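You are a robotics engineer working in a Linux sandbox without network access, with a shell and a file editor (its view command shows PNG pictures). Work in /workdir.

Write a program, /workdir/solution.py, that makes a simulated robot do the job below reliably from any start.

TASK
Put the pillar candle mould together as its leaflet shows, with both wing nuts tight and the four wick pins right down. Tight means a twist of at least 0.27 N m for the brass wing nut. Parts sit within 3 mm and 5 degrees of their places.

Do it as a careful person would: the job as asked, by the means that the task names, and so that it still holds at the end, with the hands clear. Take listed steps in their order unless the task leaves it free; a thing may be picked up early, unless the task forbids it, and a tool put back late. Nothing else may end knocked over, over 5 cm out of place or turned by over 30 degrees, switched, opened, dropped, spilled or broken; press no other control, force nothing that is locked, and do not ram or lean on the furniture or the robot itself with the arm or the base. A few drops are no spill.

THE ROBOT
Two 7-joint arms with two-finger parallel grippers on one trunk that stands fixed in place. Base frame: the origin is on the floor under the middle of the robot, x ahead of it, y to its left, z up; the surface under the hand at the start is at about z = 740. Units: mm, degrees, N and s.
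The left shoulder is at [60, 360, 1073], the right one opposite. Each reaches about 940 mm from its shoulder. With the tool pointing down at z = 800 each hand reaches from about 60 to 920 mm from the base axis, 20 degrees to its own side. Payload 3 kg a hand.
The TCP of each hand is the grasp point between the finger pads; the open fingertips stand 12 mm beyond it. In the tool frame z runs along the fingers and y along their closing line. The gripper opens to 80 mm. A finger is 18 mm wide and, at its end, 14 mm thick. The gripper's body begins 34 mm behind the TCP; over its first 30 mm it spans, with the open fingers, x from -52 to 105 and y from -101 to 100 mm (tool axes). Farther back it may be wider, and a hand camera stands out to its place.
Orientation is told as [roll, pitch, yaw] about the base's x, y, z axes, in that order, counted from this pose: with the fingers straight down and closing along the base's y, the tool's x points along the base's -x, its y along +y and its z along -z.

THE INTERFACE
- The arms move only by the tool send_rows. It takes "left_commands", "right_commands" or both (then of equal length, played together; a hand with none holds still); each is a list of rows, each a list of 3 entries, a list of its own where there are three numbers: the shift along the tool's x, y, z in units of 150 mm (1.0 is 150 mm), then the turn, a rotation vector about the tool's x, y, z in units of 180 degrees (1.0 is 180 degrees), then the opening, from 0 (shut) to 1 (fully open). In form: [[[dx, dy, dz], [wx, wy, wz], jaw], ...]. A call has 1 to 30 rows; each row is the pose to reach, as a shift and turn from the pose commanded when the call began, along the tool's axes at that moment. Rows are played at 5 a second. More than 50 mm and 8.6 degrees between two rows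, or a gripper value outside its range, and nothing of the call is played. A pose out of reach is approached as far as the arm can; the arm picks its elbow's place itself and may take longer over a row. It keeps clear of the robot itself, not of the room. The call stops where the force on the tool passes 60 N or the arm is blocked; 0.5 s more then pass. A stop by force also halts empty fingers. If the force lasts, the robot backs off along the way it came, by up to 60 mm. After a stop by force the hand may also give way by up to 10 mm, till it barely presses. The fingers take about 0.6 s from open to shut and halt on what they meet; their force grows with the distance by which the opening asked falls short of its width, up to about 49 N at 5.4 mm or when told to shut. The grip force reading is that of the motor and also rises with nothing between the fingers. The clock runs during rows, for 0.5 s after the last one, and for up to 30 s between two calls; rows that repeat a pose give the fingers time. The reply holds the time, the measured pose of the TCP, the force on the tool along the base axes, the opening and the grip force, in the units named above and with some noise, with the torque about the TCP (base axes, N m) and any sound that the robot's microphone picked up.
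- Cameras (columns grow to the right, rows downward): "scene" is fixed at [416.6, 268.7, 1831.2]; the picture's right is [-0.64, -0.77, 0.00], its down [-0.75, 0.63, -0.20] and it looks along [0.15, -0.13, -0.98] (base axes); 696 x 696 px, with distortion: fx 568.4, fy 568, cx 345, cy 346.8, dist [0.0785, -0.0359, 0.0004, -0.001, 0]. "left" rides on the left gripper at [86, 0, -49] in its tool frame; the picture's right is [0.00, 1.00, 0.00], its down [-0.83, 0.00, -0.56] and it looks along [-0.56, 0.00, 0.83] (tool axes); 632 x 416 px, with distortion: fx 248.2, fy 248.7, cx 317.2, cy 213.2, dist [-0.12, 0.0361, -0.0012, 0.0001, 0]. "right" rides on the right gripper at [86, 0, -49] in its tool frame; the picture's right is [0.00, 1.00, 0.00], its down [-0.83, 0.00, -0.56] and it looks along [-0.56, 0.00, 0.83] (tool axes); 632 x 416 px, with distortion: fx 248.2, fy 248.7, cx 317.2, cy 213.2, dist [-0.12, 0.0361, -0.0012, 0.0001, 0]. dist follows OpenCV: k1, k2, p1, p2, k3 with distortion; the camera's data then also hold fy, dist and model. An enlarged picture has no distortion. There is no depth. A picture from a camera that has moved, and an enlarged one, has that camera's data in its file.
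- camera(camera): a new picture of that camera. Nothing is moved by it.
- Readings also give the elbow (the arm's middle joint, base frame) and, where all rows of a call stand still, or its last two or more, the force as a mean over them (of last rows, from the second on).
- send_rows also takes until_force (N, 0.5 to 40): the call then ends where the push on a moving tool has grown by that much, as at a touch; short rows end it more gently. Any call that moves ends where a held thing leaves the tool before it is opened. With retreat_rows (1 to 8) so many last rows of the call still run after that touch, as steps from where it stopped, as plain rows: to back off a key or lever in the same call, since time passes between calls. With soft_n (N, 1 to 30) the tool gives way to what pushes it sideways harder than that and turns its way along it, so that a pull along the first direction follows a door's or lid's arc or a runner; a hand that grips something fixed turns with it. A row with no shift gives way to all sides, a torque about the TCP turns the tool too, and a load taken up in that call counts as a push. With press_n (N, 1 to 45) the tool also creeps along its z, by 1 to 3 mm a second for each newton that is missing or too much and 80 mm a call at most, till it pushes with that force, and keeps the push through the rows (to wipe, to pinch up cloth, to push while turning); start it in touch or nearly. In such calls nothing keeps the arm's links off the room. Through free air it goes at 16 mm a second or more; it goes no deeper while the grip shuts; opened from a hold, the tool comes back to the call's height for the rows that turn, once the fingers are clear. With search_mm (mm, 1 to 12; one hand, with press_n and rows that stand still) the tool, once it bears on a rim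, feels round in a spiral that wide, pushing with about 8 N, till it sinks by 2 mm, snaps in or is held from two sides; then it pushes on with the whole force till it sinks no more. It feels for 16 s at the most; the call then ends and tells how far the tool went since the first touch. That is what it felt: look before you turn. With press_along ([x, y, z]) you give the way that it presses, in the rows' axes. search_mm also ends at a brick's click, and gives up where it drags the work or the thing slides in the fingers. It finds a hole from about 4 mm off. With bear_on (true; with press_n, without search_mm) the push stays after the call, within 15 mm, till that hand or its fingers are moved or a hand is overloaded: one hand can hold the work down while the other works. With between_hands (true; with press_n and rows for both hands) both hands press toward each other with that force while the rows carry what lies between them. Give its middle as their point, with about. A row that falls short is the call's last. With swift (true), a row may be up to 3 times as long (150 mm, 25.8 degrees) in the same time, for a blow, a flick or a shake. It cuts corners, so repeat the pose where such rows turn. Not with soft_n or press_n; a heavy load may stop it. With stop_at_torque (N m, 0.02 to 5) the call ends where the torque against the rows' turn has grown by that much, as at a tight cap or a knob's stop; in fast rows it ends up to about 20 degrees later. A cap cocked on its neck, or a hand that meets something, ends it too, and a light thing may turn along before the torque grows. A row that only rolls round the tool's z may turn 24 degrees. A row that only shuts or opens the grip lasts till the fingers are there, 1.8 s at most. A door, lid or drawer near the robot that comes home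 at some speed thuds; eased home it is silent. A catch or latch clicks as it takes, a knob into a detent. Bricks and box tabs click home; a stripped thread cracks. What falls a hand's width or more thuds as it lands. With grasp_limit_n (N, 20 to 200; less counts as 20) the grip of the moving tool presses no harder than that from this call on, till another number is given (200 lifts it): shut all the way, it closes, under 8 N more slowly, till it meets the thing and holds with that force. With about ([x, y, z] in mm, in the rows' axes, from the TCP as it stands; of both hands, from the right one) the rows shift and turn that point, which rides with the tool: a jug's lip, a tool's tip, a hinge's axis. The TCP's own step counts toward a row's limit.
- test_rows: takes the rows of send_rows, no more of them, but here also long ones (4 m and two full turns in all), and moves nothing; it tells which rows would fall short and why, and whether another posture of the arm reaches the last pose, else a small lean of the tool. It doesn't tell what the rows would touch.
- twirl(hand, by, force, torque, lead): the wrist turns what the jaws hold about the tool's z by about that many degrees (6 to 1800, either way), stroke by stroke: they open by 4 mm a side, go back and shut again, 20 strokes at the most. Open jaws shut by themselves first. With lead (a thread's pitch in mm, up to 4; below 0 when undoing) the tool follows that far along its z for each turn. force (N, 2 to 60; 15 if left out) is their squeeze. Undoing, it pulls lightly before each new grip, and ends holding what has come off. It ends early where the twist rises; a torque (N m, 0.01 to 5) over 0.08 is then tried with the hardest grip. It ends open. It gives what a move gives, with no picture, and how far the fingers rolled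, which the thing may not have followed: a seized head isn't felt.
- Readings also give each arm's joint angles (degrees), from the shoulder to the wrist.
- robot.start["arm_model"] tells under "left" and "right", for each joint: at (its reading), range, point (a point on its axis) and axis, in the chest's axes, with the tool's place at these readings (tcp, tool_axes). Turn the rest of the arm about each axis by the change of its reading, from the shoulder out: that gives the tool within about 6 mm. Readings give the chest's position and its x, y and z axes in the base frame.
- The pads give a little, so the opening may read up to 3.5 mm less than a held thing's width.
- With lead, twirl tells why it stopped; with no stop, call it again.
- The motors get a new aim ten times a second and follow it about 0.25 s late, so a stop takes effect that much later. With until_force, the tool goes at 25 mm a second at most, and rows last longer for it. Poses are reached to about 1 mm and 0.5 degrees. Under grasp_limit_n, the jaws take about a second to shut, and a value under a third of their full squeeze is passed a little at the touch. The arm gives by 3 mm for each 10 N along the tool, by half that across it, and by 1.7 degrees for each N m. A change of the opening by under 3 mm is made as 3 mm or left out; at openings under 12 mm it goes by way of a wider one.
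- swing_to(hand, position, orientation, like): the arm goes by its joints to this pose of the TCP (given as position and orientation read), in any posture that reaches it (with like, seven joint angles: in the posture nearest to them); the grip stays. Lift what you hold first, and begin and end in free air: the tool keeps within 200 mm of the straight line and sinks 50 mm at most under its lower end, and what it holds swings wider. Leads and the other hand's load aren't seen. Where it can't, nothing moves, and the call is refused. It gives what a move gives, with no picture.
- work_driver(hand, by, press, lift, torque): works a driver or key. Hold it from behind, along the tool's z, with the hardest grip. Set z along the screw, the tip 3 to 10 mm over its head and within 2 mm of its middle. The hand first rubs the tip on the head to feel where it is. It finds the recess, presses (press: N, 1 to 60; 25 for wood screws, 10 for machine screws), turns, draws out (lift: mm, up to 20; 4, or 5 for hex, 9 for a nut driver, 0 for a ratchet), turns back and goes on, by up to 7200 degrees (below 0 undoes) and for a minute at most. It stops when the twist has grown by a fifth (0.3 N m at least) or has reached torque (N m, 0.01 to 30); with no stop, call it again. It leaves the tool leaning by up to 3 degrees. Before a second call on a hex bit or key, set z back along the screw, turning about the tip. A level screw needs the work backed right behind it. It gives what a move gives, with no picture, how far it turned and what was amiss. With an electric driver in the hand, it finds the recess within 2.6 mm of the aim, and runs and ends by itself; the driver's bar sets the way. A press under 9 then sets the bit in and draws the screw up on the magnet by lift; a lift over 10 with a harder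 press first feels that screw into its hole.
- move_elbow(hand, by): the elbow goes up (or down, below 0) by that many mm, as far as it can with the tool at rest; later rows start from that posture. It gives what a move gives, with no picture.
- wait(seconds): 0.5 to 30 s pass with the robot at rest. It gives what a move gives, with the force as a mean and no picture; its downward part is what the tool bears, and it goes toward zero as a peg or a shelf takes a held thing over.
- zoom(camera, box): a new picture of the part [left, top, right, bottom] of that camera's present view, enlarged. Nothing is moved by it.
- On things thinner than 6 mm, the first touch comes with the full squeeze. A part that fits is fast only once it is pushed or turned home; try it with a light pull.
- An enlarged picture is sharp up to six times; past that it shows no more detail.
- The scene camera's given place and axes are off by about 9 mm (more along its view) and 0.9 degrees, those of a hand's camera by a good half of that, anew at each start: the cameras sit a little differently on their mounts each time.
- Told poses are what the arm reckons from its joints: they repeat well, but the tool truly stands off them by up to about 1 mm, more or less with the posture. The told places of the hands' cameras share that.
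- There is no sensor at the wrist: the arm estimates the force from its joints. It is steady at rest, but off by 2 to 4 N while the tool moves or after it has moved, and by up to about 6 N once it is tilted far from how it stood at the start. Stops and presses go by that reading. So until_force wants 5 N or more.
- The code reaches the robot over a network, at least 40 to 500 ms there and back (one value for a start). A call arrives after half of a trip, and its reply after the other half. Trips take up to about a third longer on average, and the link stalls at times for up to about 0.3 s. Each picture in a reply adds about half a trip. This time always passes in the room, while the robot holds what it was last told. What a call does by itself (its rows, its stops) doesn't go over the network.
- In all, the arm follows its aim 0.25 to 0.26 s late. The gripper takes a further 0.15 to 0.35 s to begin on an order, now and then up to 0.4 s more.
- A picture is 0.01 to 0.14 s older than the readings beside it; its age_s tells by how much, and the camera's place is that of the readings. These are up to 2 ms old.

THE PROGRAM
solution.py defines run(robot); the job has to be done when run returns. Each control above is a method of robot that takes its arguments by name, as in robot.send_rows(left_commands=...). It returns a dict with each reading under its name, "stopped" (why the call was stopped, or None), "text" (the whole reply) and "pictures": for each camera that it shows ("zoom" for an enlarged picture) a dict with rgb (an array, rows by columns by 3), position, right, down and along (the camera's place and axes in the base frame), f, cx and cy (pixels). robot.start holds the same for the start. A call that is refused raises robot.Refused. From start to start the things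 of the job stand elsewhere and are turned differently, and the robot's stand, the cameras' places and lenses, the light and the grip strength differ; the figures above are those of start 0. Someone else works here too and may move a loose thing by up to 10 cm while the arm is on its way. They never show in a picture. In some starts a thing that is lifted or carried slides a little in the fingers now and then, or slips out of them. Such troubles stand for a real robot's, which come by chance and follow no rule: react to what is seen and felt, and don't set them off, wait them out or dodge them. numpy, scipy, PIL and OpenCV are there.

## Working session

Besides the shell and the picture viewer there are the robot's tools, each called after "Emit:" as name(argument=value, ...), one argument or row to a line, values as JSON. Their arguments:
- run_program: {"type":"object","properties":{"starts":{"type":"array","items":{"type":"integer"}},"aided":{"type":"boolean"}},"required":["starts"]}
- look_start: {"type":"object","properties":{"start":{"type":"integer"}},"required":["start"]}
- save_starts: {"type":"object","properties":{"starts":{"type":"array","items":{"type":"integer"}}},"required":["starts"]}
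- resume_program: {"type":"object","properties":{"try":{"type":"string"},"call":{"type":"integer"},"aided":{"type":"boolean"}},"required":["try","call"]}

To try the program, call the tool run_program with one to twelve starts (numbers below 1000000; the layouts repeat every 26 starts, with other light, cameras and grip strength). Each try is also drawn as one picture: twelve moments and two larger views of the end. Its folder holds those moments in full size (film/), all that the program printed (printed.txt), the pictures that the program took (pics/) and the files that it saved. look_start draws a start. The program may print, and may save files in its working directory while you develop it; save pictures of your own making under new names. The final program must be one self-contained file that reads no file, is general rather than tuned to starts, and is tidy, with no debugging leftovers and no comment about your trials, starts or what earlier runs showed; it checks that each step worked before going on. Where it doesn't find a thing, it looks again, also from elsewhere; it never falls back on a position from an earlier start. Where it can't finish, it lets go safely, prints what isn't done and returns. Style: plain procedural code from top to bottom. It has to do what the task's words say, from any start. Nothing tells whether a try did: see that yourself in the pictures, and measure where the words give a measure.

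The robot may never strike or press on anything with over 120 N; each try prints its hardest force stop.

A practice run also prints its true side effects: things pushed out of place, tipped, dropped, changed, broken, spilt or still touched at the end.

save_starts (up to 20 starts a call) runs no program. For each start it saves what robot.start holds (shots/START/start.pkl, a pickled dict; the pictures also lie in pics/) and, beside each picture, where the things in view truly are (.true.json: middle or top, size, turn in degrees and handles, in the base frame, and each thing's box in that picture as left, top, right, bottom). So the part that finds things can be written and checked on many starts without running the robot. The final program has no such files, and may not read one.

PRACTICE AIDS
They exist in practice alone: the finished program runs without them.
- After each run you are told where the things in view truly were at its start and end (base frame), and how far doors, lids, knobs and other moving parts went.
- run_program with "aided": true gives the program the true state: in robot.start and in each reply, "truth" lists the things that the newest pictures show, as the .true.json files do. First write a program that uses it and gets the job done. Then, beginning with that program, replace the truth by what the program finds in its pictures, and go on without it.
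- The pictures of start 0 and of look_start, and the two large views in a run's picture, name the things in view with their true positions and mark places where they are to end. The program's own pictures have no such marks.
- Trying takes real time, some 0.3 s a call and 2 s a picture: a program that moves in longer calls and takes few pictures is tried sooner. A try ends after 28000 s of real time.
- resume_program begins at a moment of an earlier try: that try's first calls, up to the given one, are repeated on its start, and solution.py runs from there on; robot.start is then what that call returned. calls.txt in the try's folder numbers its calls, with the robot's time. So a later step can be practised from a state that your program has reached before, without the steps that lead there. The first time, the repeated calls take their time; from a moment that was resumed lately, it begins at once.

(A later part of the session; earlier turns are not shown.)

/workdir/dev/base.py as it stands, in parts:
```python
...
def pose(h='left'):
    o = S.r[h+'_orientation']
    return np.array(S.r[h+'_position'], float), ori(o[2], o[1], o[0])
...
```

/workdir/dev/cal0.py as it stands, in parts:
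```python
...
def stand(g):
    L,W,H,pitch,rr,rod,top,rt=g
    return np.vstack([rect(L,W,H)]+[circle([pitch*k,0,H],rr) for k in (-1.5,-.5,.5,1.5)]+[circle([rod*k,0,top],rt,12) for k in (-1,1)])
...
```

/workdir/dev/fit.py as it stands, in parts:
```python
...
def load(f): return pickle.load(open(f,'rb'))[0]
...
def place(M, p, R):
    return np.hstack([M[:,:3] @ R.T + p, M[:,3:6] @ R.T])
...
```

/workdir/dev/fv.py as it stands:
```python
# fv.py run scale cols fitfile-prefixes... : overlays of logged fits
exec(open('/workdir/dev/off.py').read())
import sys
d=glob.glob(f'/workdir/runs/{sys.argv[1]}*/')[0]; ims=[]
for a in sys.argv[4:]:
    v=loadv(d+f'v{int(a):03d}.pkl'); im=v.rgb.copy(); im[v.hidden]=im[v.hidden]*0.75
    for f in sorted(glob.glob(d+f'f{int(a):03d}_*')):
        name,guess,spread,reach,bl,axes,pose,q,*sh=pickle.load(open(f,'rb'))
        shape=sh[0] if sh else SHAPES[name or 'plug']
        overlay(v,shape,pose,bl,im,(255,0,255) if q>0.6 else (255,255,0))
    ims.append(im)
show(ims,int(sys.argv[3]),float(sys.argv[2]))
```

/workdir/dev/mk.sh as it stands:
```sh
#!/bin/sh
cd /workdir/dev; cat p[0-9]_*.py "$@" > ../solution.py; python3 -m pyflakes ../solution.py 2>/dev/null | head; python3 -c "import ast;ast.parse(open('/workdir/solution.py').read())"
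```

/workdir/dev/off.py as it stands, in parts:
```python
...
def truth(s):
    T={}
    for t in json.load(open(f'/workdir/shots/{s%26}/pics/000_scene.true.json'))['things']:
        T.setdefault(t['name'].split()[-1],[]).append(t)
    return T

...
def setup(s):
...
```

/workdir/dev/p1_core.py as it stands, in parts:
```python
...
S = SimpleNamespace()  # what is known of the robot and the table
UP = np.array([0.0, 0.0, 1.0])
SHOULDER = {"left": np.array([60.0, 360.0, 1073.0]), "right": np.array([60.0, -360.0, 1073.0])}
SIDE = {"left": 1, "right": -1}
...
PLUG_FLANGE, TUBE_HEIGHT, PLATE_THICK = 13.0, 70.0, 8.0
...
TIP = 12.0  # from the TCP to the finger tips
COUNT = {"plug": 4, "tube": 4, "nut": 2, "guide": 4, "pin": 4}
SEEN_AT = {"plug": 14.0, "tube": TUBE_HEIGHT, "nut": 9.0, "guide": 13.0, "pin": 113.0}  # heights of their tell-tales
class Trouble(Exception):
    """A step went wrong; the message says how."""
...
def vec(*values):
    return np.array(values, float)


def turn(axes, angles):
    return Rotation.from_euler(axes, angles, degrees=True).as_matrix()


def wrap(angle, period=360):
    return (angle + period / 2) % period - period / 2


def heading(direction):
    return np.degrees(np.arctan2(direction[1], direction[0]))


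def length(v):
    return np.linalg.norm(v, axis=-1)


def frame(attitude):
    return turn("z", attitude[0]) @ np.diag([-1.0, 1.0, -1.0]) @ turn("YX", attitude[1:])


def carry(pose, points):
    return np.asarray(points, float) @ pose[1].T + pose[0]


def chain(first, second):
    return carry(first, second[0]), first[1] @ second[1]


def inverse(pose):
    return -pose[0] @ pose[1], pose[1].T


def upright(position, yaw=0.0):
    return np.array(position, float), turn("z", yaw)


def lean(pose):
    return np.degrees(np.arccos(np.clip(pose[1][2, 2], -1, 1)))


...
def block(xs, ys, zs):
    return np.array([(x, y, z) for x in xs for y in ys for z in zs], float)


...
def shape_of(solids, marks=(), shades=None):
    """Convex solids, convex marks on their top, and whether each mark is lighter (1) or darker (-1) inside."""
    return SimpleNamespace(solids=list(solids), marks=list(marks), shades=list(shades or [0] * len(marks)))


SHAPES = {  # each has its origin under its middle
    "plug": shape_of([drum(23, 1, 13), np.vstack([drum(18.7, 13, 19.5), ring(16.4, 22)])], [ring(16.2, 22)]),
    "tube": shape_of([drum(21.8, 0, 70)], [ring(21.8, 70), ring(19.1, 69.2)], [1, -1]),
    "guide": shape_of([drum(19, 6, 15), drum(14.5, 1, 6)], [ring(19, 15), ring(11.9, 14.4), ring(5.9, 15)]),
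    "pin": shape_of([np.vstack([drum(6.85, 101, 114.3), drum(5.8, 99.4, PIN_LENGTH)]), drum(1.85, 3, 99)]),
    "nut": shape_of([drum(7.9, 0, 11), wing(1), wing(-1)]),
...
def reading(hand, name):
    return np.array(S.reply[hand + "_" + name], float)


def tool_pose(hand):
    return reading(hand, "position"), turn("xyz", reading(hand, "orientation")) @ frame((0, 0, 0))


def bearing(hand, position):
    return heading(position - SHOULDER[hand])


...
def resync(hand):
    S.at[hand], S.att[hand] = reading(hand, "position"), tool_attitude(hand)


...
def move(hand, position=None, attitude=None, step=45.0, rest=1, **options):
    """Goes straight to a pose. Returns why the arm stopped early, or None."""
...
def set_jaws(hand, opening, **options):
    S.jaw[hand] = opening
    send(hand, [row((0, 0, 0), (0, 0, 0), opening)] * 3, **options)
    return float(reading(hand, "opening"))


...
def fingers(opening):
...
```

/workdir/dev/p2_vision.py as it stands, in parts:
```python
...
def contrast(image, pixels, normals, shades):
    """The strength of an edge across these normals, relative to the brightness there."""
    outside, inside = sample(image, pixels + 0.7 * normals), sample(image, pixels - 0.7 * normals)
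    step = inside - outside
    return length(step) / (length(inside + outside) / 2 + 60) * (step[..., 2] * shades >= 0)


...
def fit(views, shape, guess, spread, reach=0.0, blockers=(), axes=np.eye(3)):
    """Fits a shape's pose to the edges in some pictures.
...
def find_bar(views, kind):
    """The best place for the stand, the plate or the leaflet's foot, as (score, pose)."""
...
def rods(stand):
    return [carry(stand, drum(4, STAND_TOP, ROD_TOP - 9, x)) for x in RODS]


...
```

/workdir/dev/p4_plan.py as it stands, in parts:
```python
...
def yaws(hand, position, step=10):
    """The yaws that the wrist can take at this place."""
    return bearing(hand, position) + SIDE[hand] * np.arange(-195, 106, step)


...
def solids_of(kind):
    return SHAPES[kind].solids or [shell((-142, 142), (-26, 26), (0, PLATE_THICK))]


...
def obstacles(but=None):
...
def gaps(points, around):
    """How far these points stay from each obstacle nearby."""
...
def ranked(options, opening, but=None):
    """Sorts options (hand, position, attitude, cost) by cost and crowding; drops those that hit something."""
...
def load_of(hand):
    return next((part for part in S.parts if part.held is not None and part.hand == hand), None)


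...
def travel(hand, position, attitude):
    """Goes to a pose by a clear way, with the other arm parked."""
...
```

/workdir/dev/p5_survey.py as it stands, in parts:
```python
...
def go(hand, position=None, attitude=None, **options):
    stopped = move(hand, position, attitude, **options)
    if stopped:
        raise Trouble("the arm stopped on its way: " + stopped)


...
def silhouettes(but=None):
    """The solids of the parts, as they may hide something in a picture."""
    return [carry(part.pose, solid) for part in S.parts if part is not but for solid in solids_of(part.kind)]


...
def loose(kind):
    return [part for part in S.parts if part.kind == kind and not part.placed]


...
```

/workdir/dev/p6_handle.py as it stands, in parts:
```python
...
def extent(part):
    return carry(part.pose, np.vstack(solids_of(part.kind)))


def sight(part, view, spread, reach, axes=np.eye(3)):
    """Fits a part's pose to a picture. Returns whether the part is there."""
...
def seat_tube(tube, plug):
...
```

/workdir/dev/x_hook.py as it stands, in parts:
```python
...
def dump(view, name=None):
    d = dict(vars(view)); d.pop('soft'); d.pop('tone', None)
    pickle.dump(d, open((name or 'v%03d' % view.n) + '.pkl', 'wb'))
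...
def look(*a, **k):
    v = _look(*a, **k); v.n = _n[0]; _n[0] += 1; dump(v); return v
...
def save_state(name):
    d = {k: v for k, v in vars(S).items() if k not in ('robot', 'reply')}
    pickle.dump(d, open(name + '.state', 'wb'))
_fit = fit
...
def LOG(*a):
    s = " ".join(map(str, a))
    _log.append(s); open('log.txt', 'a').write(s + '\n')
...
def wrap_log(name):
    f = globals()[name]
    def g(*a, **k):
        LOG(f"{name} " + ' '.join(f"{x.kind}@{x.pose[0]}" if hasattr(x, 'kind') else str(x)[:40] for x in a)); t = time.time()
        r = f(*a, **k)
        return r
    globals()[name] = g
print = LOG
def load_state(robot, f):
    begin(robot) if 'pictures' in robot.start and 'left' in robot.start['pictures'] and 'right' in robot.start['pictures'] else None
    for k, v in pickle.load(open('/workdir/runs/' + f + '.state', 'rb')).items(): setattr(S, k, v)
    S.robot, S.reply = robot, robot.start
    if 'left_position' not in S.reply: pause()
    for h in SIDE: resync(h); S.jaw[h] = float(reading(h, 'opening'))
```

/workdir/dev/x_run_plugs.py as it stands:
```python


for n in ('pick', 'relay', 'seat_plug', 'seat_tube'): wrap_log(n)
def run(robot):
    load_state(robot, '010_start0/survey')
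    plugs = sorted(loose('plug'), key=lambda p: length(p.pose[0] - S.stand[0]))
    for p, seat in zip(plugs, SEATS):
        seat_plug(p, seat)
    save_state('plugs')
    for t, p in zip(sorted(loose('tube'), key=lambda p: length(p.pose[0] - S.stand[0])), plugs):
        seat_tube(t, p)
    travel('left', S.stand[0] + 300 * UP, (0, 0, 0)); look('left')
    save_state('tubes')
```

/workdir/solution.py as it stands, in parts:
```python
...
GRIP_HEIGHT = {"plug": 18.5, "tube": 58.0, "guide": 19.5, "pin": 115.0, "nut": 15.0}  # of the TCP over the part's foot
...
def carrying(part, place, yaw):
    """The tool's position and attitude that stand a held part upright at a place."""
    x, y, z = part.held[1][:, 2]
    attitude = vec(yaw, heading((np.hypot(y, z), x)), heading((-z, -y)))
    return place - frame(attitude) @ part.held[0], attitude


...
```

View /workdir/dev/m.png

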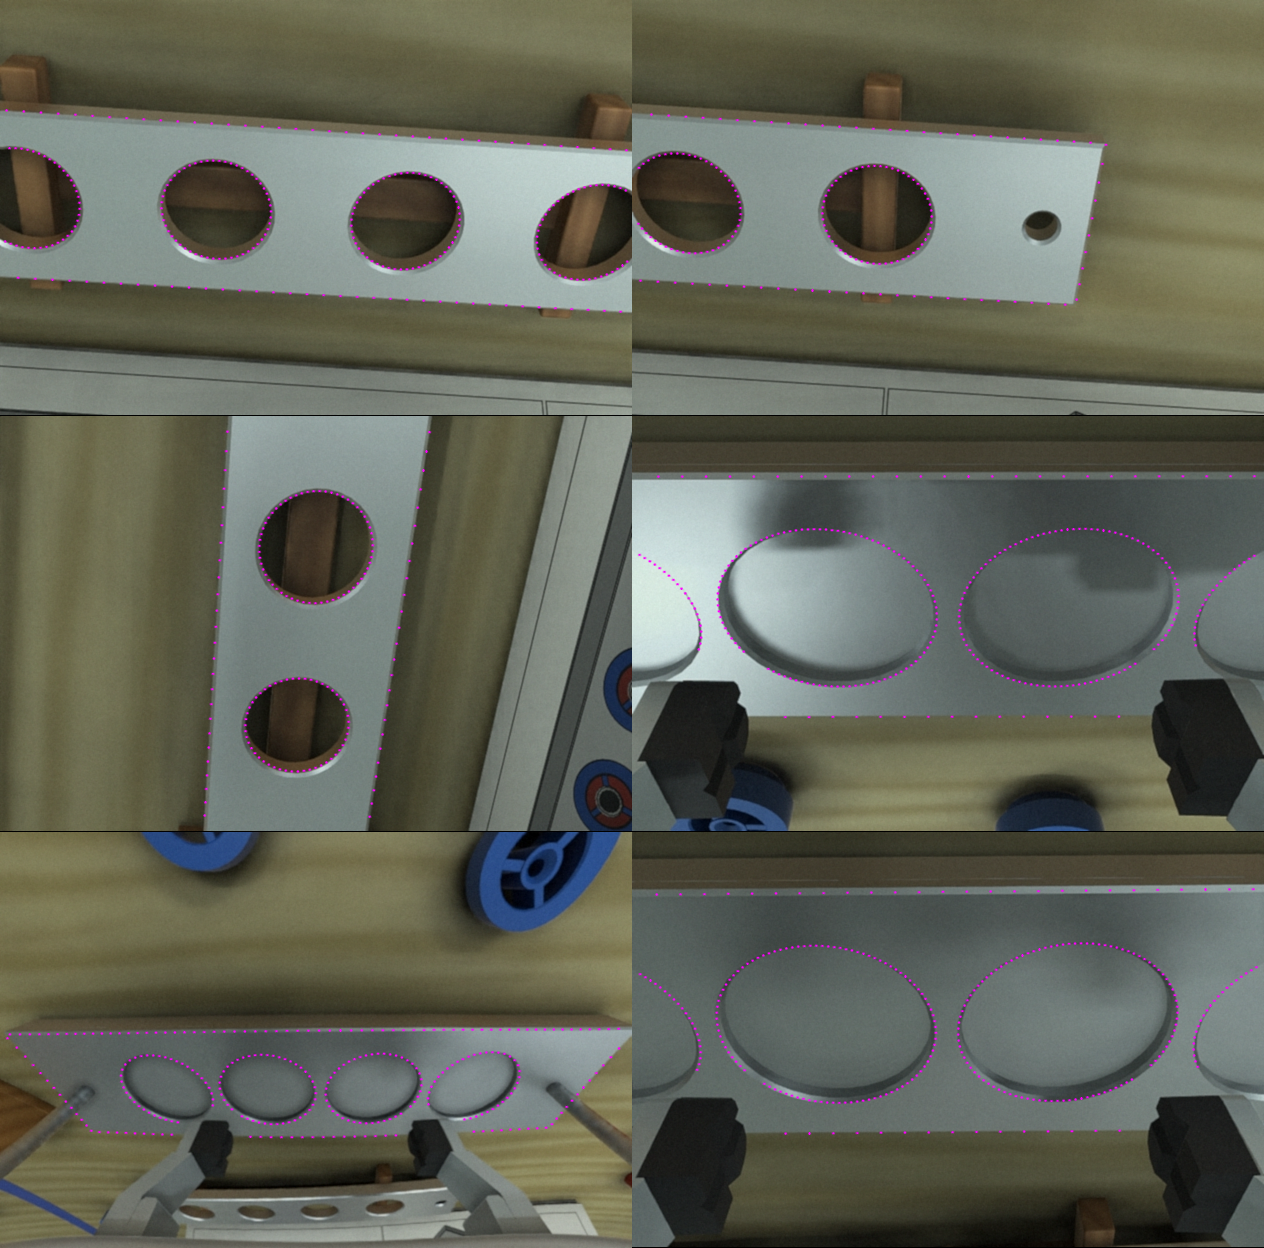

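```bash
cd /workdir/dev && sed -i "s#010_start0/survey#020_start0/survey#" x_run_plugs.py && ./mk.sh x_hook.py x_run_plugs.py
```

```text
(no output)
```

Emit:
resume_program(
  try="020_start0",
  call=45,
)

```text
start 0: the program crashed; ended at 201 s after 89 calls; force stops 0; side effects: none; picture: runs/021_start0/film.png
truly, at the start (base frame, mm): mould stand middle [670.0, 136.0, 796.0], turned -99.0 degrees; red tip plug middle [702.0, 510.0, 751.0], turned -131.0 degrees; mould tube middle [612.0, 506.0, 775.0], turned 60.0 degrees; blue pin guide middle [836.0, -110.0, 747.0], turned 60.0 degrees; wick pin middle [545.0, -138.0, 803.0], turned -65.0 degrees; red tip plug middle [764.0, 389.0, 751.0], turned 11.0 degrees; mould tube middle [509.0, 323.0, 775.0], turned 128.0 degrees; blue pin guide middle [551.0, 118.0, 747.0], turned 159.0 degrees; wick pin middle [583.0, -120.0, 803.0], turned -65.0 degrees; red tip plug middle [680.0, 358.0, 751.0], turned 70.0 degrees; mould tube middle [398.0, 386.0, 775.0], turned -179.0 degrees; blue pin guide middle [461.0, 66.0, 747.0], turned -54.0 degrees; wick pin middle [623.0, -100.0, 803.0], turned -65.0 degrees; red tip plug middle [842.0, 418.0, 751.0], turned -108.0 degrees; mould tube middle [907.0, 491.0, 775.0], turned 88.0 degrees; blue pin guide middle [586.0, 221.0, 747.0], turned 168.0 degrees
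truly, at the end (base frame, mm): mould stand middle [670.0, 136.0, 796.0], turned -99.0 degrees; red tip plug middle [657.0, 57.0, 763.0], turned 44.0 degrees; mould tube middle [612.0, 506.0, 775.0], turned 60.0 degrees; blue pin guide middle [836.0, -110.0, 747.0], turned 60.0 degrees; wick pin middle [545.0, -138.0, 803.0], turned -65.0 degrees; red tip plug middle [674.0, 162.0, 763.0], turned 21.0 degrees; mould tube middle [470.0, 350.0, 761.0], turned -13.0 degrees; blue pin guide middle [551.0, 118.0, 747.0], turned 159.0 degrees; wick pin middle [583.0, -120.0, 803.0], turned -65.0 degrees; red tip plug middle [683.0, 215.0, 763.0], turned -41.0 degrees; mould tube middle [398.0, 386.0, 775.0], turned -179.0 degrees; blue pin guide middle [461.0, 66.0, 747.0], turned -54.0 degrees; wick pin middle [623.0, -100.0, 803.0], turned -65.0 degrees; red tip plug middle [666.0, 109.0, 763.0], turned -107.0 degrees; mould tube middle [907.0, 491.0, 775.0], turned 88.0 degrees; blue pin guide middle [586.0, 221.0, 747.0], turned 168.0 degrees
Traceback (most recent call last):
  File "solution.py", line 967, in run
    seat_tube(t, p)
    ~~~~~~~~~^^^^^^
  File "solution.py", line 947, in g
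    r = f(*a, **k)
  File "solution.py", line 898, in seat_tube
    travel("left", pose.position + 60 * UP, pose.attitude)
    ~~~~~~^^^^^^^^^^^^^^^^^^^^^^^^^^^^^^^^^^^^^^^^^^^^^^^^
  File "solution.py", line 651, in travel
    go(hand, place, turned)
    ~~^^^^^^^^^^^^^^^^^^^^^
  File "solution.py", line 663, in go
    raise Trouble("the arm stopped on its way: " + stopped)
<run_path>.Trouble: the arm stopped on its way: stopped in row 3 (left hand): the held thing left the tool; the commanded pose is now the measured one
```

```bash
cd /workdir/runs/021_start0 && grep -v '^    l' log.txt | cut -c1-200; tail -12 log.txt | cut -c1-260
```

```text
seat_plug plug@[678.9 356.7 739.9] -81.0
pick plug@[678.9 356.7 739.9]
  fit plug v0 q0.91 n137 d[0.88 2.1  0.02] r[0.03 0.05 0.04]
  fit None v1 q0.87 n117 d[ 0.9  -0.31 -1.07] r[-0.33 -0.15  0.16]
  fit None v2 q0.87 n72 d[-0.53 -0.14  0.49] r[-0.3  -0.05  0.23]
  fit stand v2 q0.79 n166 d[ 0.06 -0.18  0.  ] r[-0.   -0.   -0.14]
plug depth [ 0.41 -0.25  0.8 ] [-4.1  1.5  7.6]
  fit plug v3 q0.83 n147 d[-0.19 -0.23 -0.03] r[ 0.03 -0.03  0.18]
plug at [-80.75  -0.16  11.97]
seat_plug plug@[762.47 388.94 739.9 ] -27.0
pick plug@[762.47 388.94 739.9 ]
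  fit plug v4 q0.94 n140 d[ 0.99  1.59 -0.09] r[ 0.05 -0.04  0.11]
  fit None v5 q0.86 n123 d[ 0.28 -0.34 -1.18] r[ 0.13 -0.12 -0.07]
  fit None v6 q0.89 n73 d[-0.31 -0.08  0.31] r[-0.32  0.08  0.21]
  fit stand v6 q0.83 n107 d[-0.27  0.32  0.  ] r[-0.   -0.    0.03]
plug depth [ 0.94 -0.5   1.28] [-1.8 -1.6  7.8]
  fit plug v7 q0.83 n142 d[-0.08 -0.87  0.04] r[ 0.02 -0.02 -0.04]
plug at [-26.13   0.06  12.04]
seat_plug plug@[840.08 417.33 739.9 ] 27.0
pick plug@[840.08 417.33 739.9 ]
  fit plug v8 q0.91 n136 d[ 1.62  1.51 -0.06] r[ 0.05  0.02 -0.03]
  fit None v9 q0.92 n121 d[ 1.15 -0.38 -1.46] r[-0.06  0.12  0.36]
  fit None v10 q0.89 n69 d[-0.32 -0.02  0.26] r[ 0.1  -0.17 -0.39]
  fit stand v10 q0.85 n85 d[-0.41  0.29 -0.02] r[-0.    0.    0.01]
plug depth [ 0.91 -0.08  1.05] [-4.1 -0.6  7.9]
  fit plug v11 q0.78 n141 d[ 1.08 -0.58  0.04] r[ 0.05 -0.    0.02]
plug at [27.39  1.16 12.04]
seat_plug plug@[700.88 508.87 739.9 ] 81.0
pick plug@[700.88 508.87 739.9 ]
  fit plug v12 q0.93 n145 d[ 0.79  2.01 -0.07] r[ 0.05 -0.03  0.1 ]
  fit None v13 q0.90 n123 d[ 1.07 -0.43 -1.26] r[-0.29  0.   -1.31]
  fit None v14 q0.91 n73 d[-0.14  0.16  0.21] r[-0.41  0.19  0.25]
  fit stand v14 q0.82 n131 d[ 0.19 -0.24  0.01] r[ 0.   -0.    0.01]
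plug depth [ 0.28 -0.22  0.98] [-3.4 -0.4  8.3]
  fit plug v15 q0.60 n133 d[0.31 0.16 0.18] r[ 0.06 -0.01  0.16]
plug at [80.79  0.28 12.18]
seat_tube tube@[509.04 323.72 739.9 ] plug@[683.07 216.4  751.87]
pick tube@[509.04 323.72 739.9 ]
  fit tube v16 q0.99 n167 d[-0.01 -0.05  0.17] r[ 0.11 -0.07 -0.01]
  fit tube v17 q0.84 n175 d[ 0.54 -0.26 -1.1 ] r[-0.22  0.07 -0.03]
seat_tube tube@[509.04 323.72 739.9 ] plug@[683.07 216.4  751.87]
pick tube@[509.04 323.72 739.9 ]
    l 3r e[-0.5 -0.2  0.3] p[656.8  58.1 873.2] a[54.4 -0.1  0.8] F[-1.1 -1.4 -1.2] T[ 0.23 -0.32 -0.12] o55.9 g0.0 t188.4  
    l 8r e[0.46 0.68 0.2 ] p[509.5 324.4 873.1] a[50.4  0.1  0. ] F[-0.7 -2.3  1.2] T[ 0.32 -0.38 -0.24] o55.9 g0.0 t190.9  
    l 2r e[0.86 0.18 0.1 ] p[509.9 323.9 873. ] a[50.3  0.1 -0.1] F[-1.  -2.   1.2] T[ 0.24 -0.46 -0.23] o55.9 g0.0 t192.1  
  fit tube v16 q0.99 n167 d[-0.01 -0.05  0.17] r[ 0.11 -0.07 -0.01]
    l 2r e[0.17 0.53 0.03] p[509.2 324.2 838.1] a[50.4  0.1  0. ] F[-0.8 -1.1 -0.1] T[ 0.08 -0.36 -0.17] o55.9 g0.1 t193.7  
    l 7r e[ 0.17 -0.07  0.53] p[509.2 323.6 798.6] a[50.4  0.1 -0.1] F[-0.1 -0.8  0. ] T[ 0.14 -0.39 -0.12] o55.9 g0.0 t196.2 {'until_force': 10} 
    l 3r e[ 0.   -0.14 -0.38] p[509.1 323.5 797.9] a[50.4  0.1 -0.1] F[-0.6 -0.7 -0.5] T[ 0.14 -0.42 -0.27] o42.7 g49.1 t198.0  
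    l 3r e[-0.03 -0.47 -0.37] p[509.  323.2 827.7] a[50.3  0.1 -0.1] F[-0.5 -0.7 -2.9] T[ 0.18 -0.26 -0.23] o42.7 g49.1 t199.3  
  fit tube v17 q0.84 n175 d[ 0.54 -0.26 -1.1 ] r[-0.22  0.07 -0.03]
    l 3r e[-0.52 -0.08 -0.  ] p[508.5 323.4 884.6] a[50.3  0.1 -0.1] F[-1.3 -1.3 -0.1] T[ 0.35 -0.41 -0.16] o32.7 g0.1 t201.3  stopped in row 3 (left hand): the held thing left the tool; the commanded pose is now the measured one
```

```bash
cd /workdir/dev && tail -14 ../runs/021_start0/calls.txt
python3 - <<'E'
s=open('x_hook.py').read()
s=s.replace("for h in SIDE: resync(h); S.jaw[h] = float(reading(h, 'opening'))","for h in SIDE:\n        resync(h)\n        if not load_of(h): S.jaw[h] = float(reading(h, 'opening'))")
s=s.replace("    pickle.dump(d, open(name + '.state', 'wb'))","    pickle.dump(d, open(name + '.state', 'wb')); LOG(f\"STATE {name} t{S.reply['clock']}\")")
open('x_hook.py','w').write(s)
E
cat > x_run.py <<'E'


for n in ('pick', 'relay', 'seat_plug', 'seat_tube'): wrap_log(n)
def run(robot):
    load_state(robot, '021_start0/plugs')
    plugs = [p for p in S.parts if p.kind == 'plug']
    for t, p in zip(sorted(loose('tube'), key=lambda p: length(p.pose[0] - S.stand[0])), plugs):
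        seat_tube(t, p)
        t.pose = upright(p.pose[0] + PLUG_FLANGE * UP)
        sight(t, look('left', extent(t), 15), (2, 2, 3, 2, 2, 1), 3); print('tube at', carry(inverse(S.stand), t.pose[0]), lean(t.pose))
    travel('left', S.stand[0] + 300 * UP, (0, 0, 0)); look('left')
    save_state('tubes')
E
./mk.sh x_hook.py x_run.py
```

```text
121 182.9 s send_rows
122 184.9 s send_rows
123 186.4 s send_rows
124 186.7 s zoom
125 188.4 s send_rows
126 190.9 s send_rows
127 192.1 s send_rows
128 192.4 s zoom
129 193.7 s send_rows
130 196.2 s send_rows
131 198.0 s send_rows
132 199.3 s send_rows
133 199.6 s zoom
134 201.3 s send_rows
```

Emit:
resume_program(
  try="021_start0",
  call=124,
)

```text
start 0: the program crashed; ended at 309 s after 84 calls; force stops 0; side effects: pm tube3 is still touched; picture: runs/022_start0/film.png
truly, at the start (base frame, mm): mould stand middle [670.0, 136.0, 796.0], turned -99.0 degrees; red tip plug middle [702.0, 510.0, 751.0], turned -131.0 degrees; mould tube middle [612.0, 506.0, 775.0], turned 60.0 degrees; blue pin guide middle [836.0, -110.0, 747.0], turned 60.0 degrees; wick pin middle [545.0, -138.0, 803.0], turned -65.0 degrees; red tip plug middle [764.0, 389.0, 751.0], turned 11.0 degrees; mould tube middle [509.0, 323.0, 775.0], turned 128.0 degrees; blue pin guide middle [551.0, 118.0, 747.0], turned 159.0 degrees; wick pin middle [583.0, -120.0, 803.0], turned -65.0 degrees; red tip plug middle [680.0, 358.0, 751.0], turned 70.0 degrees; mould tube middle [398.0, 386.0, 775.0], turned -179.0 degrees; blue pin guide middle [461.0, 66.0, 747.0], turned -54.0 degrees; wick pin middle [623.0, -100.0, 803.0], turned -65.0 degrees; red tip plug middle [842.0, 418.0, 751.0], turned -108.0 degrees; mould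 tube middle [907.0, 491.0, 775.0], turned 88.0 degrees; blue pin guide middle [586.0, 221.0, 747.0], turned 168.0 degrees
truly, at the end (base frame, mm): mould stand middle [670.0, 136.0, 796.0], turned -99.0 degrees; red tip plug middle [658.0, 57.0, 763.0], turned 39.0 degrees; mould tube middle [667.0, 110.0, 800.0], turned 63.0 degrees; blue pin guide middle [836.0, -110.0, 747.0], turned 60.0 degrees; wick pin middle [545.0, -138.0, 803.0], turned -65.0 degrees; red tip plug middle [675.0, 162.0, 763.0], turned 17.0 degrees; mould tube middle [657.0, 57.0, 800.0], turned 131.0 degrees; blue pin guide middle [551.0, 118.0, 747.0], turned 159.0 degrees; wick pin middle [583.0, -120.0, 803.0], turned -65.0 degrees; red tip plug middle [684.0, 215.0, 763.0], turned -41.0 degrees; mould tube middle [675.0, 163.0, 800.0], turned -177.0 degrees; blue pin guide middle [461.0, 66.0, 747.0], turned -54.0 degrees; wick pin middle [623.0, -100.0, 803.0], turned -65.0 degrees; red tip plug middle [667.0, 109.0, 763.0], turned -108.0 degrees; mould tube middle [906.0, 491.0, 804.0], turned 88.0 degrees; blue pin guide middle [586.0, 221.0, 747.0], turned 168.0 degrees
Traceback (most recent call last):
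  File "solution.py", line 966, in run
    seat_tube(t, p)
    ~~~~~~~~~^^^^^^
  File "solution.py", line 947, in g
    r = f(*a, **k)
  File "solution.py", line 896, in seat_tube
    fetch(tube)
    ~~~~~^^^^^^
  File "solution.py", line 863, in fetch
    grip = pick(part)
  File "solution.py", line 947, in g
    r = f(*a, **k)
  File "solution.py", line 817, in pick
    check_load(part, look(hand, carry(tool_pose(hand), carry(part.held, np.vstack(solids_of(part.kind)))), 12))
    ~~~~~~~~~~^^^^^^^^^^^^^^^^^^^^^^^^^^^^^^^^^^^^^^^^^^^^^^^^^^^^^^^^^^^^^^^^^^^^^^^^^^^^^^^^^^^^^^^^^^^^^^^^^
  File "solution.py", line 783, in check_load
    raise Trouble("the " + part.kind + " is not seen in the fingers")
<run_path>.Trouble: the tube is not seen in the fingers
```

```bash
cd /workdir/runs/022_start0 && grep -v '^    l' log.txt | cut -c1-200; tail -3 log.txt | cut -c1-260
```

```text
seat_tube tube@[509.04 323.72 739.9 ] plug@[656.88  57.29 752.08]
pick tube@[509.04 323.72 739.9 ]
  fit tube v0 q0.98 n163 d[-0.05 -0.04  0.14] r[ 0.12 -0.07 -0.01]
  fit tube v1 q0.83 n166 d[ 0.47 -0.1  -0.63] r[-0.15  0.09 -0.01]
  fit tube v2 q0.85 n112 d[ 0.46  0.04 -0.31] r[-0.09 -0.3  -0.02]
  fit plug v3 q0.64 n121 d[0.16 0.17 0.14] r[ 0.01  0.01 -0.06]
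tube depth 8 [0.01 0.38 7.67] [-1.2 -0.2  1.1]
tube depth 5 [0.11 0.18 5.07] [-1.4 -0.5  1.2]
tube depth 2 [ 0.01 -0.02  2.17] [-1.3 -0.6  0.9]
tube depth -1 [ 0.01 -0.22  0.57] [-2.1 -0.4  5.7]
tube depth -3 [ 0.01 -0.32  0.67] [-4.   0.2 10.2]
tube depth -6 [ 0.71 -0.52 -0.83] [-4.5  0.  17.2]
  fit tube v4 q0.99 n224 d[0.45 0.43 0.82] r[ 0.27 -0.14  0.09]
tube at [80.1   0.78 26.13] 0.3019802401242653
seat_tube tube@[398.5  386.28 739.9 ] plug@[674.14 162.79 751.95]
pick tube@[398.5  386.28 739.9 ]
  fit tube v5 q0.92 n158 d[-0.62  0.49  0.13] r[ 0.1  -0.08 -0.  ]
  fit tube v6 q0.84 n174 d[ 0.44 -0.21 -0.89] r[-0.14  0.01  0.03]
  fit tube v7 q0.86 n105 d[ 0.29  0.06 -0.19] r[-0.09 -0.23 -0.08]
  fit plug v8 q0.69 n125 d[1.02 0.16 0.1 ] r[ 0.05 -0.01 -0.01]
tube depth 8 [0.39 0.55 8.07] [-0.2 -1.3  1.8]
tube depth 5 [-0.31 -0.05  4.17] [-1.  -0.9  0.8]
tube depth 2 [-0.31 -0.05  1.67] [-1.2 -1.2  1.4]
tube depth -1 [-0.21 -0.15  1.57] [-2.7 -0.8  5.6]
tube depth -3 [ 0.39 -0.15  0.57] [-5.5 -0.3 13.6]
tube depth -6 [ 0.49 -0.25 -0.63] [-9.4  0.3 29.1]
  fit tube v9 q0.97 n222 d[0.15 0.52 0.54] r[ 0.26 -0.14  0.05]
tube at [-26.97   1.35  25.69] 0.2898064556280274
seat_tube tube@[612.76 506.4  739.9 ] plug@[666.17 110.08 751.93]
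pick tube@[612.76 506.4  739.9 ]
  fit tube v10 q0.94 n162 d[-0.45  0.43  0.22] r[ 0.12 -0.07 -0.  ]
  fit tube v11 q0.87 n176 d[ 0.81 -0.44 -0.4 ] r[-0.14  0.05 -0.01]
  fit tube v12 q0.87 n111 d[ 0.29 -0.1  -0.39] r[-0.05 -0.41 -0.05]
  fit plug v13 q0.91 n76 d[ 0.99  0.25 -0.08] r[-0.01  0.07  0.07]
tube depth 8 [ 0.44 -0.16  8.57] [-1.6 -1.7  0.5]
tube depth 5 [ 0.24 -0.56  6.07] [-1.9 -2.3  1.2]
tube depth 2 [0.34 0.04 2.17] [-1.9 -4.3  1.3]
tube depth -1 [-0.06 -0.16  1.27] [-2.5 -2.7  5.5]
tube depth -3 [ 0.14 -0.16  0.77] [-4.1 -1.8 10.7]
tube depth -6 [ 0.44 -0.56 -0.03] [-6.2 -1.6 22.1]
  fit tube v14 q0.97 n198 d[-0.01  0.11  0.8 ] r[ 0.28 -0.09  0.03]
tube at [26.68  1.84 25.75] 0.29743608919172415
seat_tube tube@[907.27 493.05 739.9 ] plug@[683.07 216.4  751.87]
pick tube@[907.27 493.05 739.9 ]
  fit tube v15 q0.98 n178 d[-0.58 -0.38  0.18] r[0.   0.07 0.02]
  fit tube v16 q0.56 n152 d[ 0.01 -0.16 -0.74] r[-0.03 -0.42 -0.15]
    l 3r e[0.12 0.3  0.33] p[906.9 493.1 798.5] a[-166.29   29.9     0.15] F[-0.9  0.   0.7] T[ 0.09 -0.35 -0.31] o42.9 g48.7 t307.6  
    l 3r e[-0.49 -0.27  0.02] p[906.2 492.4 828.1] a[-166.29   29.9     0.08] F[-0.8 -1.4 -1.4] T[ 0.21 -0.31 -0.32] o42.9 g48.3 t308.9  
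  fit tube v16 q0.56 n152 d[ 0.01 -0.16 -0.74] r[-0.03 -0.42 -0.15]
```

```bash
cd /workdir/dev && python3 fv.py 022 0.8 2 16 2 3 4
```

```text
(no output)
```

View /workdir/dev/m.png

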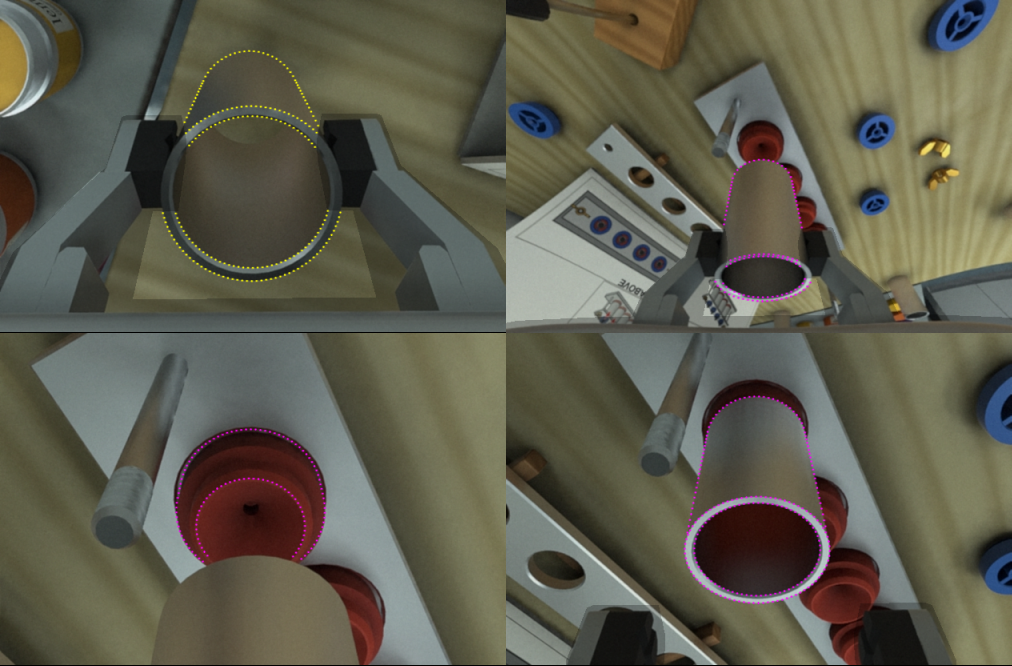

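```bash
cd /workdir/dev && python3 - <<'E'
s=open('p2_vision.py').read()
s=s.replace("* (step[..., 2] * shades >= 0)","* np.where(step[..., 2] * shades >= 0, 1, 0.4)")
open('p2_vision.py','w').write(s)
E
python3 - <<'E'
exec(open('/workdir/dev/off.py').read())
for s in range(16):
    T={}
    for c in ('scene','left','right'):
        for t in json.load(open(f'/workdir/shots/{s}/pics/000_{c}.true.json'))['things']:
            T.setdefault(t['name'],t)
    pl=[t for n,t in T.items() if 'plate' in n]; st=[t for n,t in T.items() if 'stand' in n]
    o=lambda t:(np.round(t.get('middle') or t.get('top')),t.get('turn',t.get('turned')),round(length((vec(*(t.get('middle') or t.get('top')))-SHOULDER['left'])[:2])))
    print(s,[o(t) for t in st],[o(t) for t in pl])
print(T.keys(), st)
E
```

```text
AttributeError: 'NoneType' object has no attribute 'rint'

The above exception was the direct cause of the following exception:

Traceback (most recent call last):
  File "<stdin>", line 9, in <module>
  File "<stdin>", line 8, in <lambda>
TypeError: loop of ufunc does not support argument 0 of type NoneType which has no callable rint method
```

```bash
cd /workdir/dev && python3 - <<'E'
exec(open('/workdir/dev/off.py').read())
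for s in range(16):
    T={}
    for c in ('scene','left','right'):
        for t in json.load(open(f'/workdir/shots/{s}/pics/000_{c}.true.json'))['things']:
            T.setdefault(t['name'],t)
    pl=[t for n,t in T.items() if 'plate' in n]; st=[t for n,t in T.items() if 'stand' in n]
    if s==0: print(st,list(T))
    def o(t):
        P=[v for k,v in t.items() if k.startswith('middle') or k.startswith('top')][0]; y=[v for k,v in t.items() if 'turn' in k]
        return np.round(P),y,round(length((vec(*P)-SHOULDER['left'])[:2]))
    print(s,[o(t) for t in st],[o(t) for t in pl])
E
```

```text
[{'name': 'mould stand', 'centre': [670.0, 136.0, 796.0], 'size': [296.0, 74.0, 113.0], 'yaw': -99.0, 'tilt': 0, 'foot_top_z': [740.0, 853.0], 'box': [255, 348, 288, 383]}] ['mould stand', 'red tip plug', 'mould tube', 'blue pin guide', 'wick pin']Traceback (most recent call last):
  File "<stdin>", line 12, in <module>
  File "<stdin>", line 10, in o
IndexError: list index out of range
```

```bash
cd /workdir/dev && python3 - <<'E'
exec(open('/workdir/dev/off.py').read())
for s in (26,10,12,14,3,6):
    V,sc,Q=setup(s); sc,p=find_bar(V[:5],'plate'); sl,l=find_bar(V[:5],'leaflet')
    print(s,S.stand[0],round(heading(S.stand[1][:,0])),p[0],heading(p[1][:,0]),round(length((p[0]-SHOULDER['left'])[:2])),round(sc,2),carry(inverse(l),p[0]))
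print([ (s,[t['centre'][:2] for t in truth(s)['stand']]) for s in range(16)])
E
```

```text
26 [668.94 134.26 739.19] -99 [799.    85.   751.19] -94.0 789 0.83 [ 87.92 -71.2   12.  ]
10 [667.62 142.91 746.6 ] -90 [807.  113.  758.6] -89.99999999999999 787 0.77 [ 22.08 -59.27  12.  ]
12 [644.06 311.46 744.86] -79 [767.   309.   756.86] -89.99999999999999 709 0.64 [  2.98 -65.05  12.  ]
14 [671.61 189.62 731.86] -94 [791.   177.   743.86] -94.0 754 0.79 [-10.66 -76.93  12.  ]
3 [684.94 177.75 730.  ] -97 [795. 105. 742.] -89.99999999999999 778 0.75 [ 10.13 -87.51  12.  ]
6 [616.08 131.71 733.76] -90 [775.    49.   745.76] -86.0 780 0.76 [ 54.27 -83.99  12.  ]
[(0, [[670.0, 136.0]]), (1, [[649.0, 65.0]]), (2, [[640.0, 180.0]]), (3, [[685.0, 178.0]]), (4, [[679.0, 65.0]]), (5, [[609.0, 252.0]]), (6, [[615.0, 132.0]]), (7, [[649.0, 128.0]]), (8, [[699.0, 133.0]]), (9, [[657.0, 150.0]]), (10, [[667.0, 142.0]]), (11, [[690.0, 191.0]]), (12, [[644.0, 312.0]]), (13, [[621.0, 102.0]]), (14, [[672.0, 190.0]]), (15, [[640.0, 146.0]])]
```

```bash
cd /workdir/dev && cp p6_handle.py old_p6.py
cat > p6_handle.py <<'E'


# ---------------------------------------------------------------- picking up and putting down

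def extent(part):
    return carry(part.pose, np.vstack(solids_of(part.kind)))


def in_front(view, piece, part):
    return length(piece - view.eye[0]).min() < length(extent(part) - view.eye[0]).min()


def sight(part, views, spread, reach, axes=np.eye(3), needed=0.6):
    """Fits a part's pose to some pictures. Returns whether the part is there."""
    pieces = rods(S.stand) + silhouettes(part)
    blockers = [piece for piece in pieces if any(in_front(view, piece, part) for view in views)]
    shape = SHAPES[part.kind]
    if part.kind == "plug" and part.held is not None:  # the rubber squashes
        scale = (1, (reading(part.hand, "opening") + 1.5) / WIDTH["plug"], 1)
        shape = shape_of([solid * scale for solid in shape.solids], [mark * scale for mark in shape.marks])
    pose, quality, _ = fit(views, shape, part.pose, spread, reach, blockers, axes)
    if quality > needed:
        part.pose = pose
    return quality > needed


def check_load(part):
    """Measures how a part lies in the fingers."""
    part.pose = chain(tool_pose(part.hand), part.held)
    view = look(part.hand, extent(part), 12)
    if not sight(part, [view], (2, 0.4, 2, 0.4, 3, 0.6), 6, view.tool[1], 0.45):
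        raise Trouble("the " + part.kind + " is not seen in the fingers")
    part.held = chain(inverse(view.tool), part.pose)


def grip_point(part):
    """Where the TCP holds a part: on its axis, but high enough for the finger tips to clear what it lies on."""
    point = carry(part.pose, (0, 0, GRIP_HEIGHT[part.kind]))
    return vec(*point[:2], max(point[2], extent(part)[:, 2].min() + TIP + 1.5))


def points_outward(hand, position, attitude):
    return -np.sign(attitude[1]) * np.cos(np.radians(attitude[0] - bearing(hand, position)))


def grips(part, hand):
    """The ways to grip a part. A lying one is best taken with the tool leaning towards its top."""
    position, slant, axes = grip_point(part), lean(part.pose), part.pose[1]
    choices = yaws(hand, position)
    if part.kind in KEYED or slant > 12:
        choices = heading(axes[:, 0]) + 90 if part.kind in KEYED else heading(axes[:, 2])
        choices += np.arange(-360, 361, 180)
    for yaw in choices:
        ideal = np.cos(np.radians(yaw - heading(axes[:, 2]))) * min(slant, 60) * (slant > 12)
        for tilt in (0, 10, -10, 20, -20, 30, -30, 40, -40, 48, -48) + (5, -5, 15, -15, 25, -25, 35, -35) * (len(choices) < 9):
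            if abs(tilt) <= 20 or points_outward(hand, position, (yaw, tilt)) > (-0.4 if slant > 12 else 0.3):
                cost = abs(tilt - ideal) / 2 + 10 * (tilt * ideal < 0) if slant > 12 else 4 * (tilt != 0) + abs(tilt) / 10
                yield hand, position, (yaw, tilt, 0), cost + 8 * (hand == "right")


def pick(part, hands=("left", "right")):
    opening = WIDTH[part.kind] + 13
    options = ranked([grip for hand in hands for grip in grips(part, hand)], opening, part)
    if not options:
        raise Trouble("there is no room to grip the " + part.kind)
    hand, attitude, before = options[0].hand, options[0].attitude, part.pose
    S.jaw[hand] = opening
    travel(hand, options[0].position + 70 * UP, attitude)
    spread = (5, 5, 0.2, 1.5, 1.5, 3) if part.kind == "pin" or lean(before) > 12 else (5, 5, 0.2, 0.1, 0.1, 3)
    if not sight(part, [look(hand, extent(part), 25)], spread, 12):
        raise Trouble("the " + part.kind + " is not where it was")
    position = grip_point(part)
    if part.kind in KEYED or lean(before) > 12:
        attitude[0] += Rotation.from_matrix(part.pose[1] @ before[1].T).as_rotvec(degrees=True)[2]
    go(hand, position + 25 * UP, attitude)
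    go(hand, position, step=8, until_force=10)
    width = set_jaws(hand, 0)
    if not -4 - 13 * (part.kind == "plug") < width - WIDTH[part.kind] < 3:
        raise Trouble("the grip on the " + part.kind + " failed")
    shift, axes = chain(inverse(tool_pose(hand)), part.pose)
    axis = axes[:, 2] * (1, 0, 1) / length(axes[:, 2] * (1, 0, 1))
    axes = np.column_stack([np.cross((0, 1, 0), axis), (0, 1, 0), axis]) @ turn("z", 90 * (part.kind in KEYED))
    part.hand, part.held = hand, (shift * (1, 0, 1), axes)
    go(hand, position + 20 * UP, step=15)


def carrying(part, place, yaw):
    """The tool's position and attitude that stand a held part upright at a place."""
    x, y, z = part.held[1][:, 2]
    attitude = vec(yaw, heading((-z, x)), heading((np.hypot(x, z), -y)))
    return place - frame(attitude) @ part.held[0], attitude


def let_go(part):
    hand = part.hand
    part.pose = chain(tool_pose(hand), part.held)
    set_jaws(hand, WIDTH[part.kind] + 11)
    part.held = None
    go(hand, S.at[hand] + 60 * UP, step=20)
E
python3 - <<'E'
s=open('/workdir/dev/p1_core.py').read()
s=s.replace('''COUNT = {"plug"''','''GRIP_HEIGHT = {"plug": 18.5, "tube": 58.0, "plate": 13.0, "nut": 15.0, "guide": 19.5, "pin": 114.0}  # TCP over foot
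WIDTH = {"plug": 46.0, "tube": 43.0, "plate": 28.0, "nut": 39.0, "guide": 37.5, "pin": 13.0}  # where they are gripped
KEYED = ("plate", "nut")  # these are gripped along their own x
COUNT = {"plug"''')
open('/workdir/dev/p1_core.py','w').write(s)
E
python3 - <<'E'
exec(open('/workdir/dev/off.py').read())
# check carrying(): random held
for t,r in ((20,0),(-90,3),(100,-4),(45,5)):
    A=vec(33,t,r); held=(vec(1,2,3),frame(A).T@turn('z',70)); p=SimpleNamespace(held=held)
    pos,att=carrying(p,vec(0,0,0),-50); print(att,(frame(att)@held[1])[:,2])
E
```

```text
[-50.  20.  -0.] [ 0. -0.  1.]
[-50. -90.   0.] [ 0. -0.  1.]
[-50.    99.98   0.69] [-0.01 -0.01  1.  ]
[-50.    45.11   3.53] [-0.01 -0.01  1.  ]
```

```bash
cd /workdir/dev && python3 - <<'E'
s=open('p6_handle.py').read()
s=s.replace("heading((-z, x)), heading((np.hypot(x, z), -y))","heading((np.hypot(y, z), x)), heading((-z, -y))")
s+='''

def free_spots(near):
    """Places on the table with much room round them, that the left hand reaches from straight above."""
    around = obstacles()
    spots = block(np.arange(400, 720, 20), np.arange(-100, 520, 20), (S.table,))
    room = np.array([gaps(spot[None], around).min() for spot in spots])
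    worth = room.clip(None, 110) - length(spots - near) / 40 - (length((spots - SHOULDER["left"])[:, :2]) - 720).clip(0)
    for _ in range(6):
        best = spots[worth.argmax()]
        worth[length(spots - best) < 70] = -np.inf
        yield best


def resting(part, spot, attitude):
    """Where the tool has to be for its load to touch the table at a spot."""
    points = carry(chain((np.zeros(3), frame(attitude)), part.held), np.vstack(solids_of(part.kind)))
    return spot - (*points[:, :2].mean(0), points[:, 2].min())


def landings(part, spots):
    """The ways to put a held part down: upright, else on its side, else as it was taken."""
    x, _, z = part.held[1][:, 2]
    erect, hand = heading((-z, x)), part.hand
    for spot in spots:
        for tilt in {S.att[hand][1].round(), 0, *np.linspace(-55, 55, 23), erect if abs(erect) < 55 else 0}:
            slant = abs(wrap(tilt - erect))
            if slant < FALLS_UPRIGHT[part.kind]:
                cost = slant
            elif abs(slant - 90) < 11 or abs(slant - lean(part.pose)) < 3:
                cost = 100 + abs(slant - 90)
            else:
                continue
            for yaw in yaws(hand, spot, 15):
                outward = points_outward(hand, spot, (yaw, tilt))
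                if slant > 45:  # to be taken up again with the tool pointing away from the shoulder
                    top = frame((yaw, tilt, 0)) @ part.held[1][:, 2]
                    crosswise = 10 + 10 * np.cos(np.radians(heading(top) - bearing("left", spot)))
                if abs(tilt) <= 20 or outward > -0.4:
                    yield hand, resting(part, spot, (yaw, tilt, 0)), (yaw, tilt, 0), cost + (slant > 45 and crosswise)


def set_down(part):
    """Puts a held part down on a free spot, as nearly upright as the hand can."""
    options = ranked(landings(part, free_spots(part.pose[0])), WIDTH[part.kind] + 11)
    if not options:
        raise Trouble("there is no room to put the " + part.kind + " down")
    hand, attitude = part.hand, options[0].attitude
    spot = options[0].position - resting(part, np.zeros(3), attitude)
    travel(hand, options[0].position + 12 * UP, attitude)
    check_load(part)
    go(hand, resting(part, spot, attitude) - 0.7 * UP, step=4)
    let_go(part)
'''
open('p6_handle.py','w').write(s)
s=open('p1_core.py').read()
s=s.replace('''KEYED = (''','''FALLS_UPRIGHT = {"plug": 30, "tube": 6, "nut": 21, "guide": 25}  # let go with less lean than this, a part stands up
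KEYED = (''')
open('p1_core.py','w').write(s)
E
cat > x_run.py <<'E'


for n in ('pick', 'set_down', 'let_go'): wrap_log(n)
def best_way(part, place, choices=None):
    hand = part.hand
    choices = yaws(hand, place, 6) if choices is None else choices
    return ranked([(hand, *carrying(part, place + 1 * UP, yaw), 0) for yaw in choices], WIDTH[part.kind] + 11)[0]
def run(robot):
    load_state(robot, '021_start0/plugs')
    plugs = [p for p in S.parts if p.kind == 'plug']
    tubes = sorted(loose('tube'), key=lambda p: length(p.pose[0] - S.stand[0]))
    for t, p in zip(tubes[:3], plugs):
        t.pose = upright(p.pose[0] + PLUG_FLANGE * UP); t.placed = True
    t = tubes[3]
    pick(t); set_down(t); t.pose = upright([*t.pose[0][:2], S.table]); pick(t)
    place = plugs[3].pose[0] + PLUG_FLANGE * UP
    w = best_way(t, place); travel('left', w.position + 15 * UP, w.attitude); check_load(t)
    pos, att = carrying(t, place, w.attitude[0]); go('left', pos + 11 * UP, att); go('left', pos - 2 * UP, step=3); let_go(t); t.placed = True
    save_state('tubes')
    plate = loose('plate')[0]
    hole = carry(plate.pose, (27, 0, 0)); S.jaw['left'] = 0
    travel('left', hole + 50 * UP, (-4, 0, 0)); sight(plate, [look('left', extent(plate), 5)], (5, 5, .2, .1, .1, 3), 12)
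    hole = carry(plate.pose, (27, 0, 0)); go('left', hole + 45 * UP, (-94, 0, 0)); go('left', hole + 25 * UP)
    move('left', hole - 5 * UP, step=3, until_force=7); print('beam top', S.at['left'][2] - TIP - S.table)
    go('left', hole + 50 * UP)
    pick(plate); check_load(plate); print(plate.held)
    save_state('plate')
E
./mk.sh x_hook.py x_run.py; tail -12 ../runs/022_start0/calls.txt; grep -n "seat_tube tube@\[907" -B3 ../runs/022_start0/log.txt | cut -c1-200
```

```text
197 290.1 s send_rows
198 291.3 s send_rows
199 296.2 s send_rows
200 298.8 s send_rows
201 300.1 s send_rows
202 301.3 s send_rows
203 301.5 s zoom
204 302.8 s send_rows
205 305.4 s send_rows
206 307.6 s send_rows
207 308.9 s send_rows
208 309.1 s zoom
97-    l 4r e[ -0.7   1.7 -10.7] p[667.4 113.  870.9] a[52.7  0.5  0.1] F[ 0.3 -0.9 -0.9] T[ 0.08 -0.22 -0.14] o53.5 g0.1 t288.1  
98-  fit tube v14 q0.97 n198 d[-0.01  0.11  0.8 ] r[ 0.28 -0.09  0.03]
99-tube at [26.68  1.84 25.75] 0.29743608919172415
100:seat_tube tube@[907.27 493.05 739.9 ] plug@[683.07 216.4  751.87]
```

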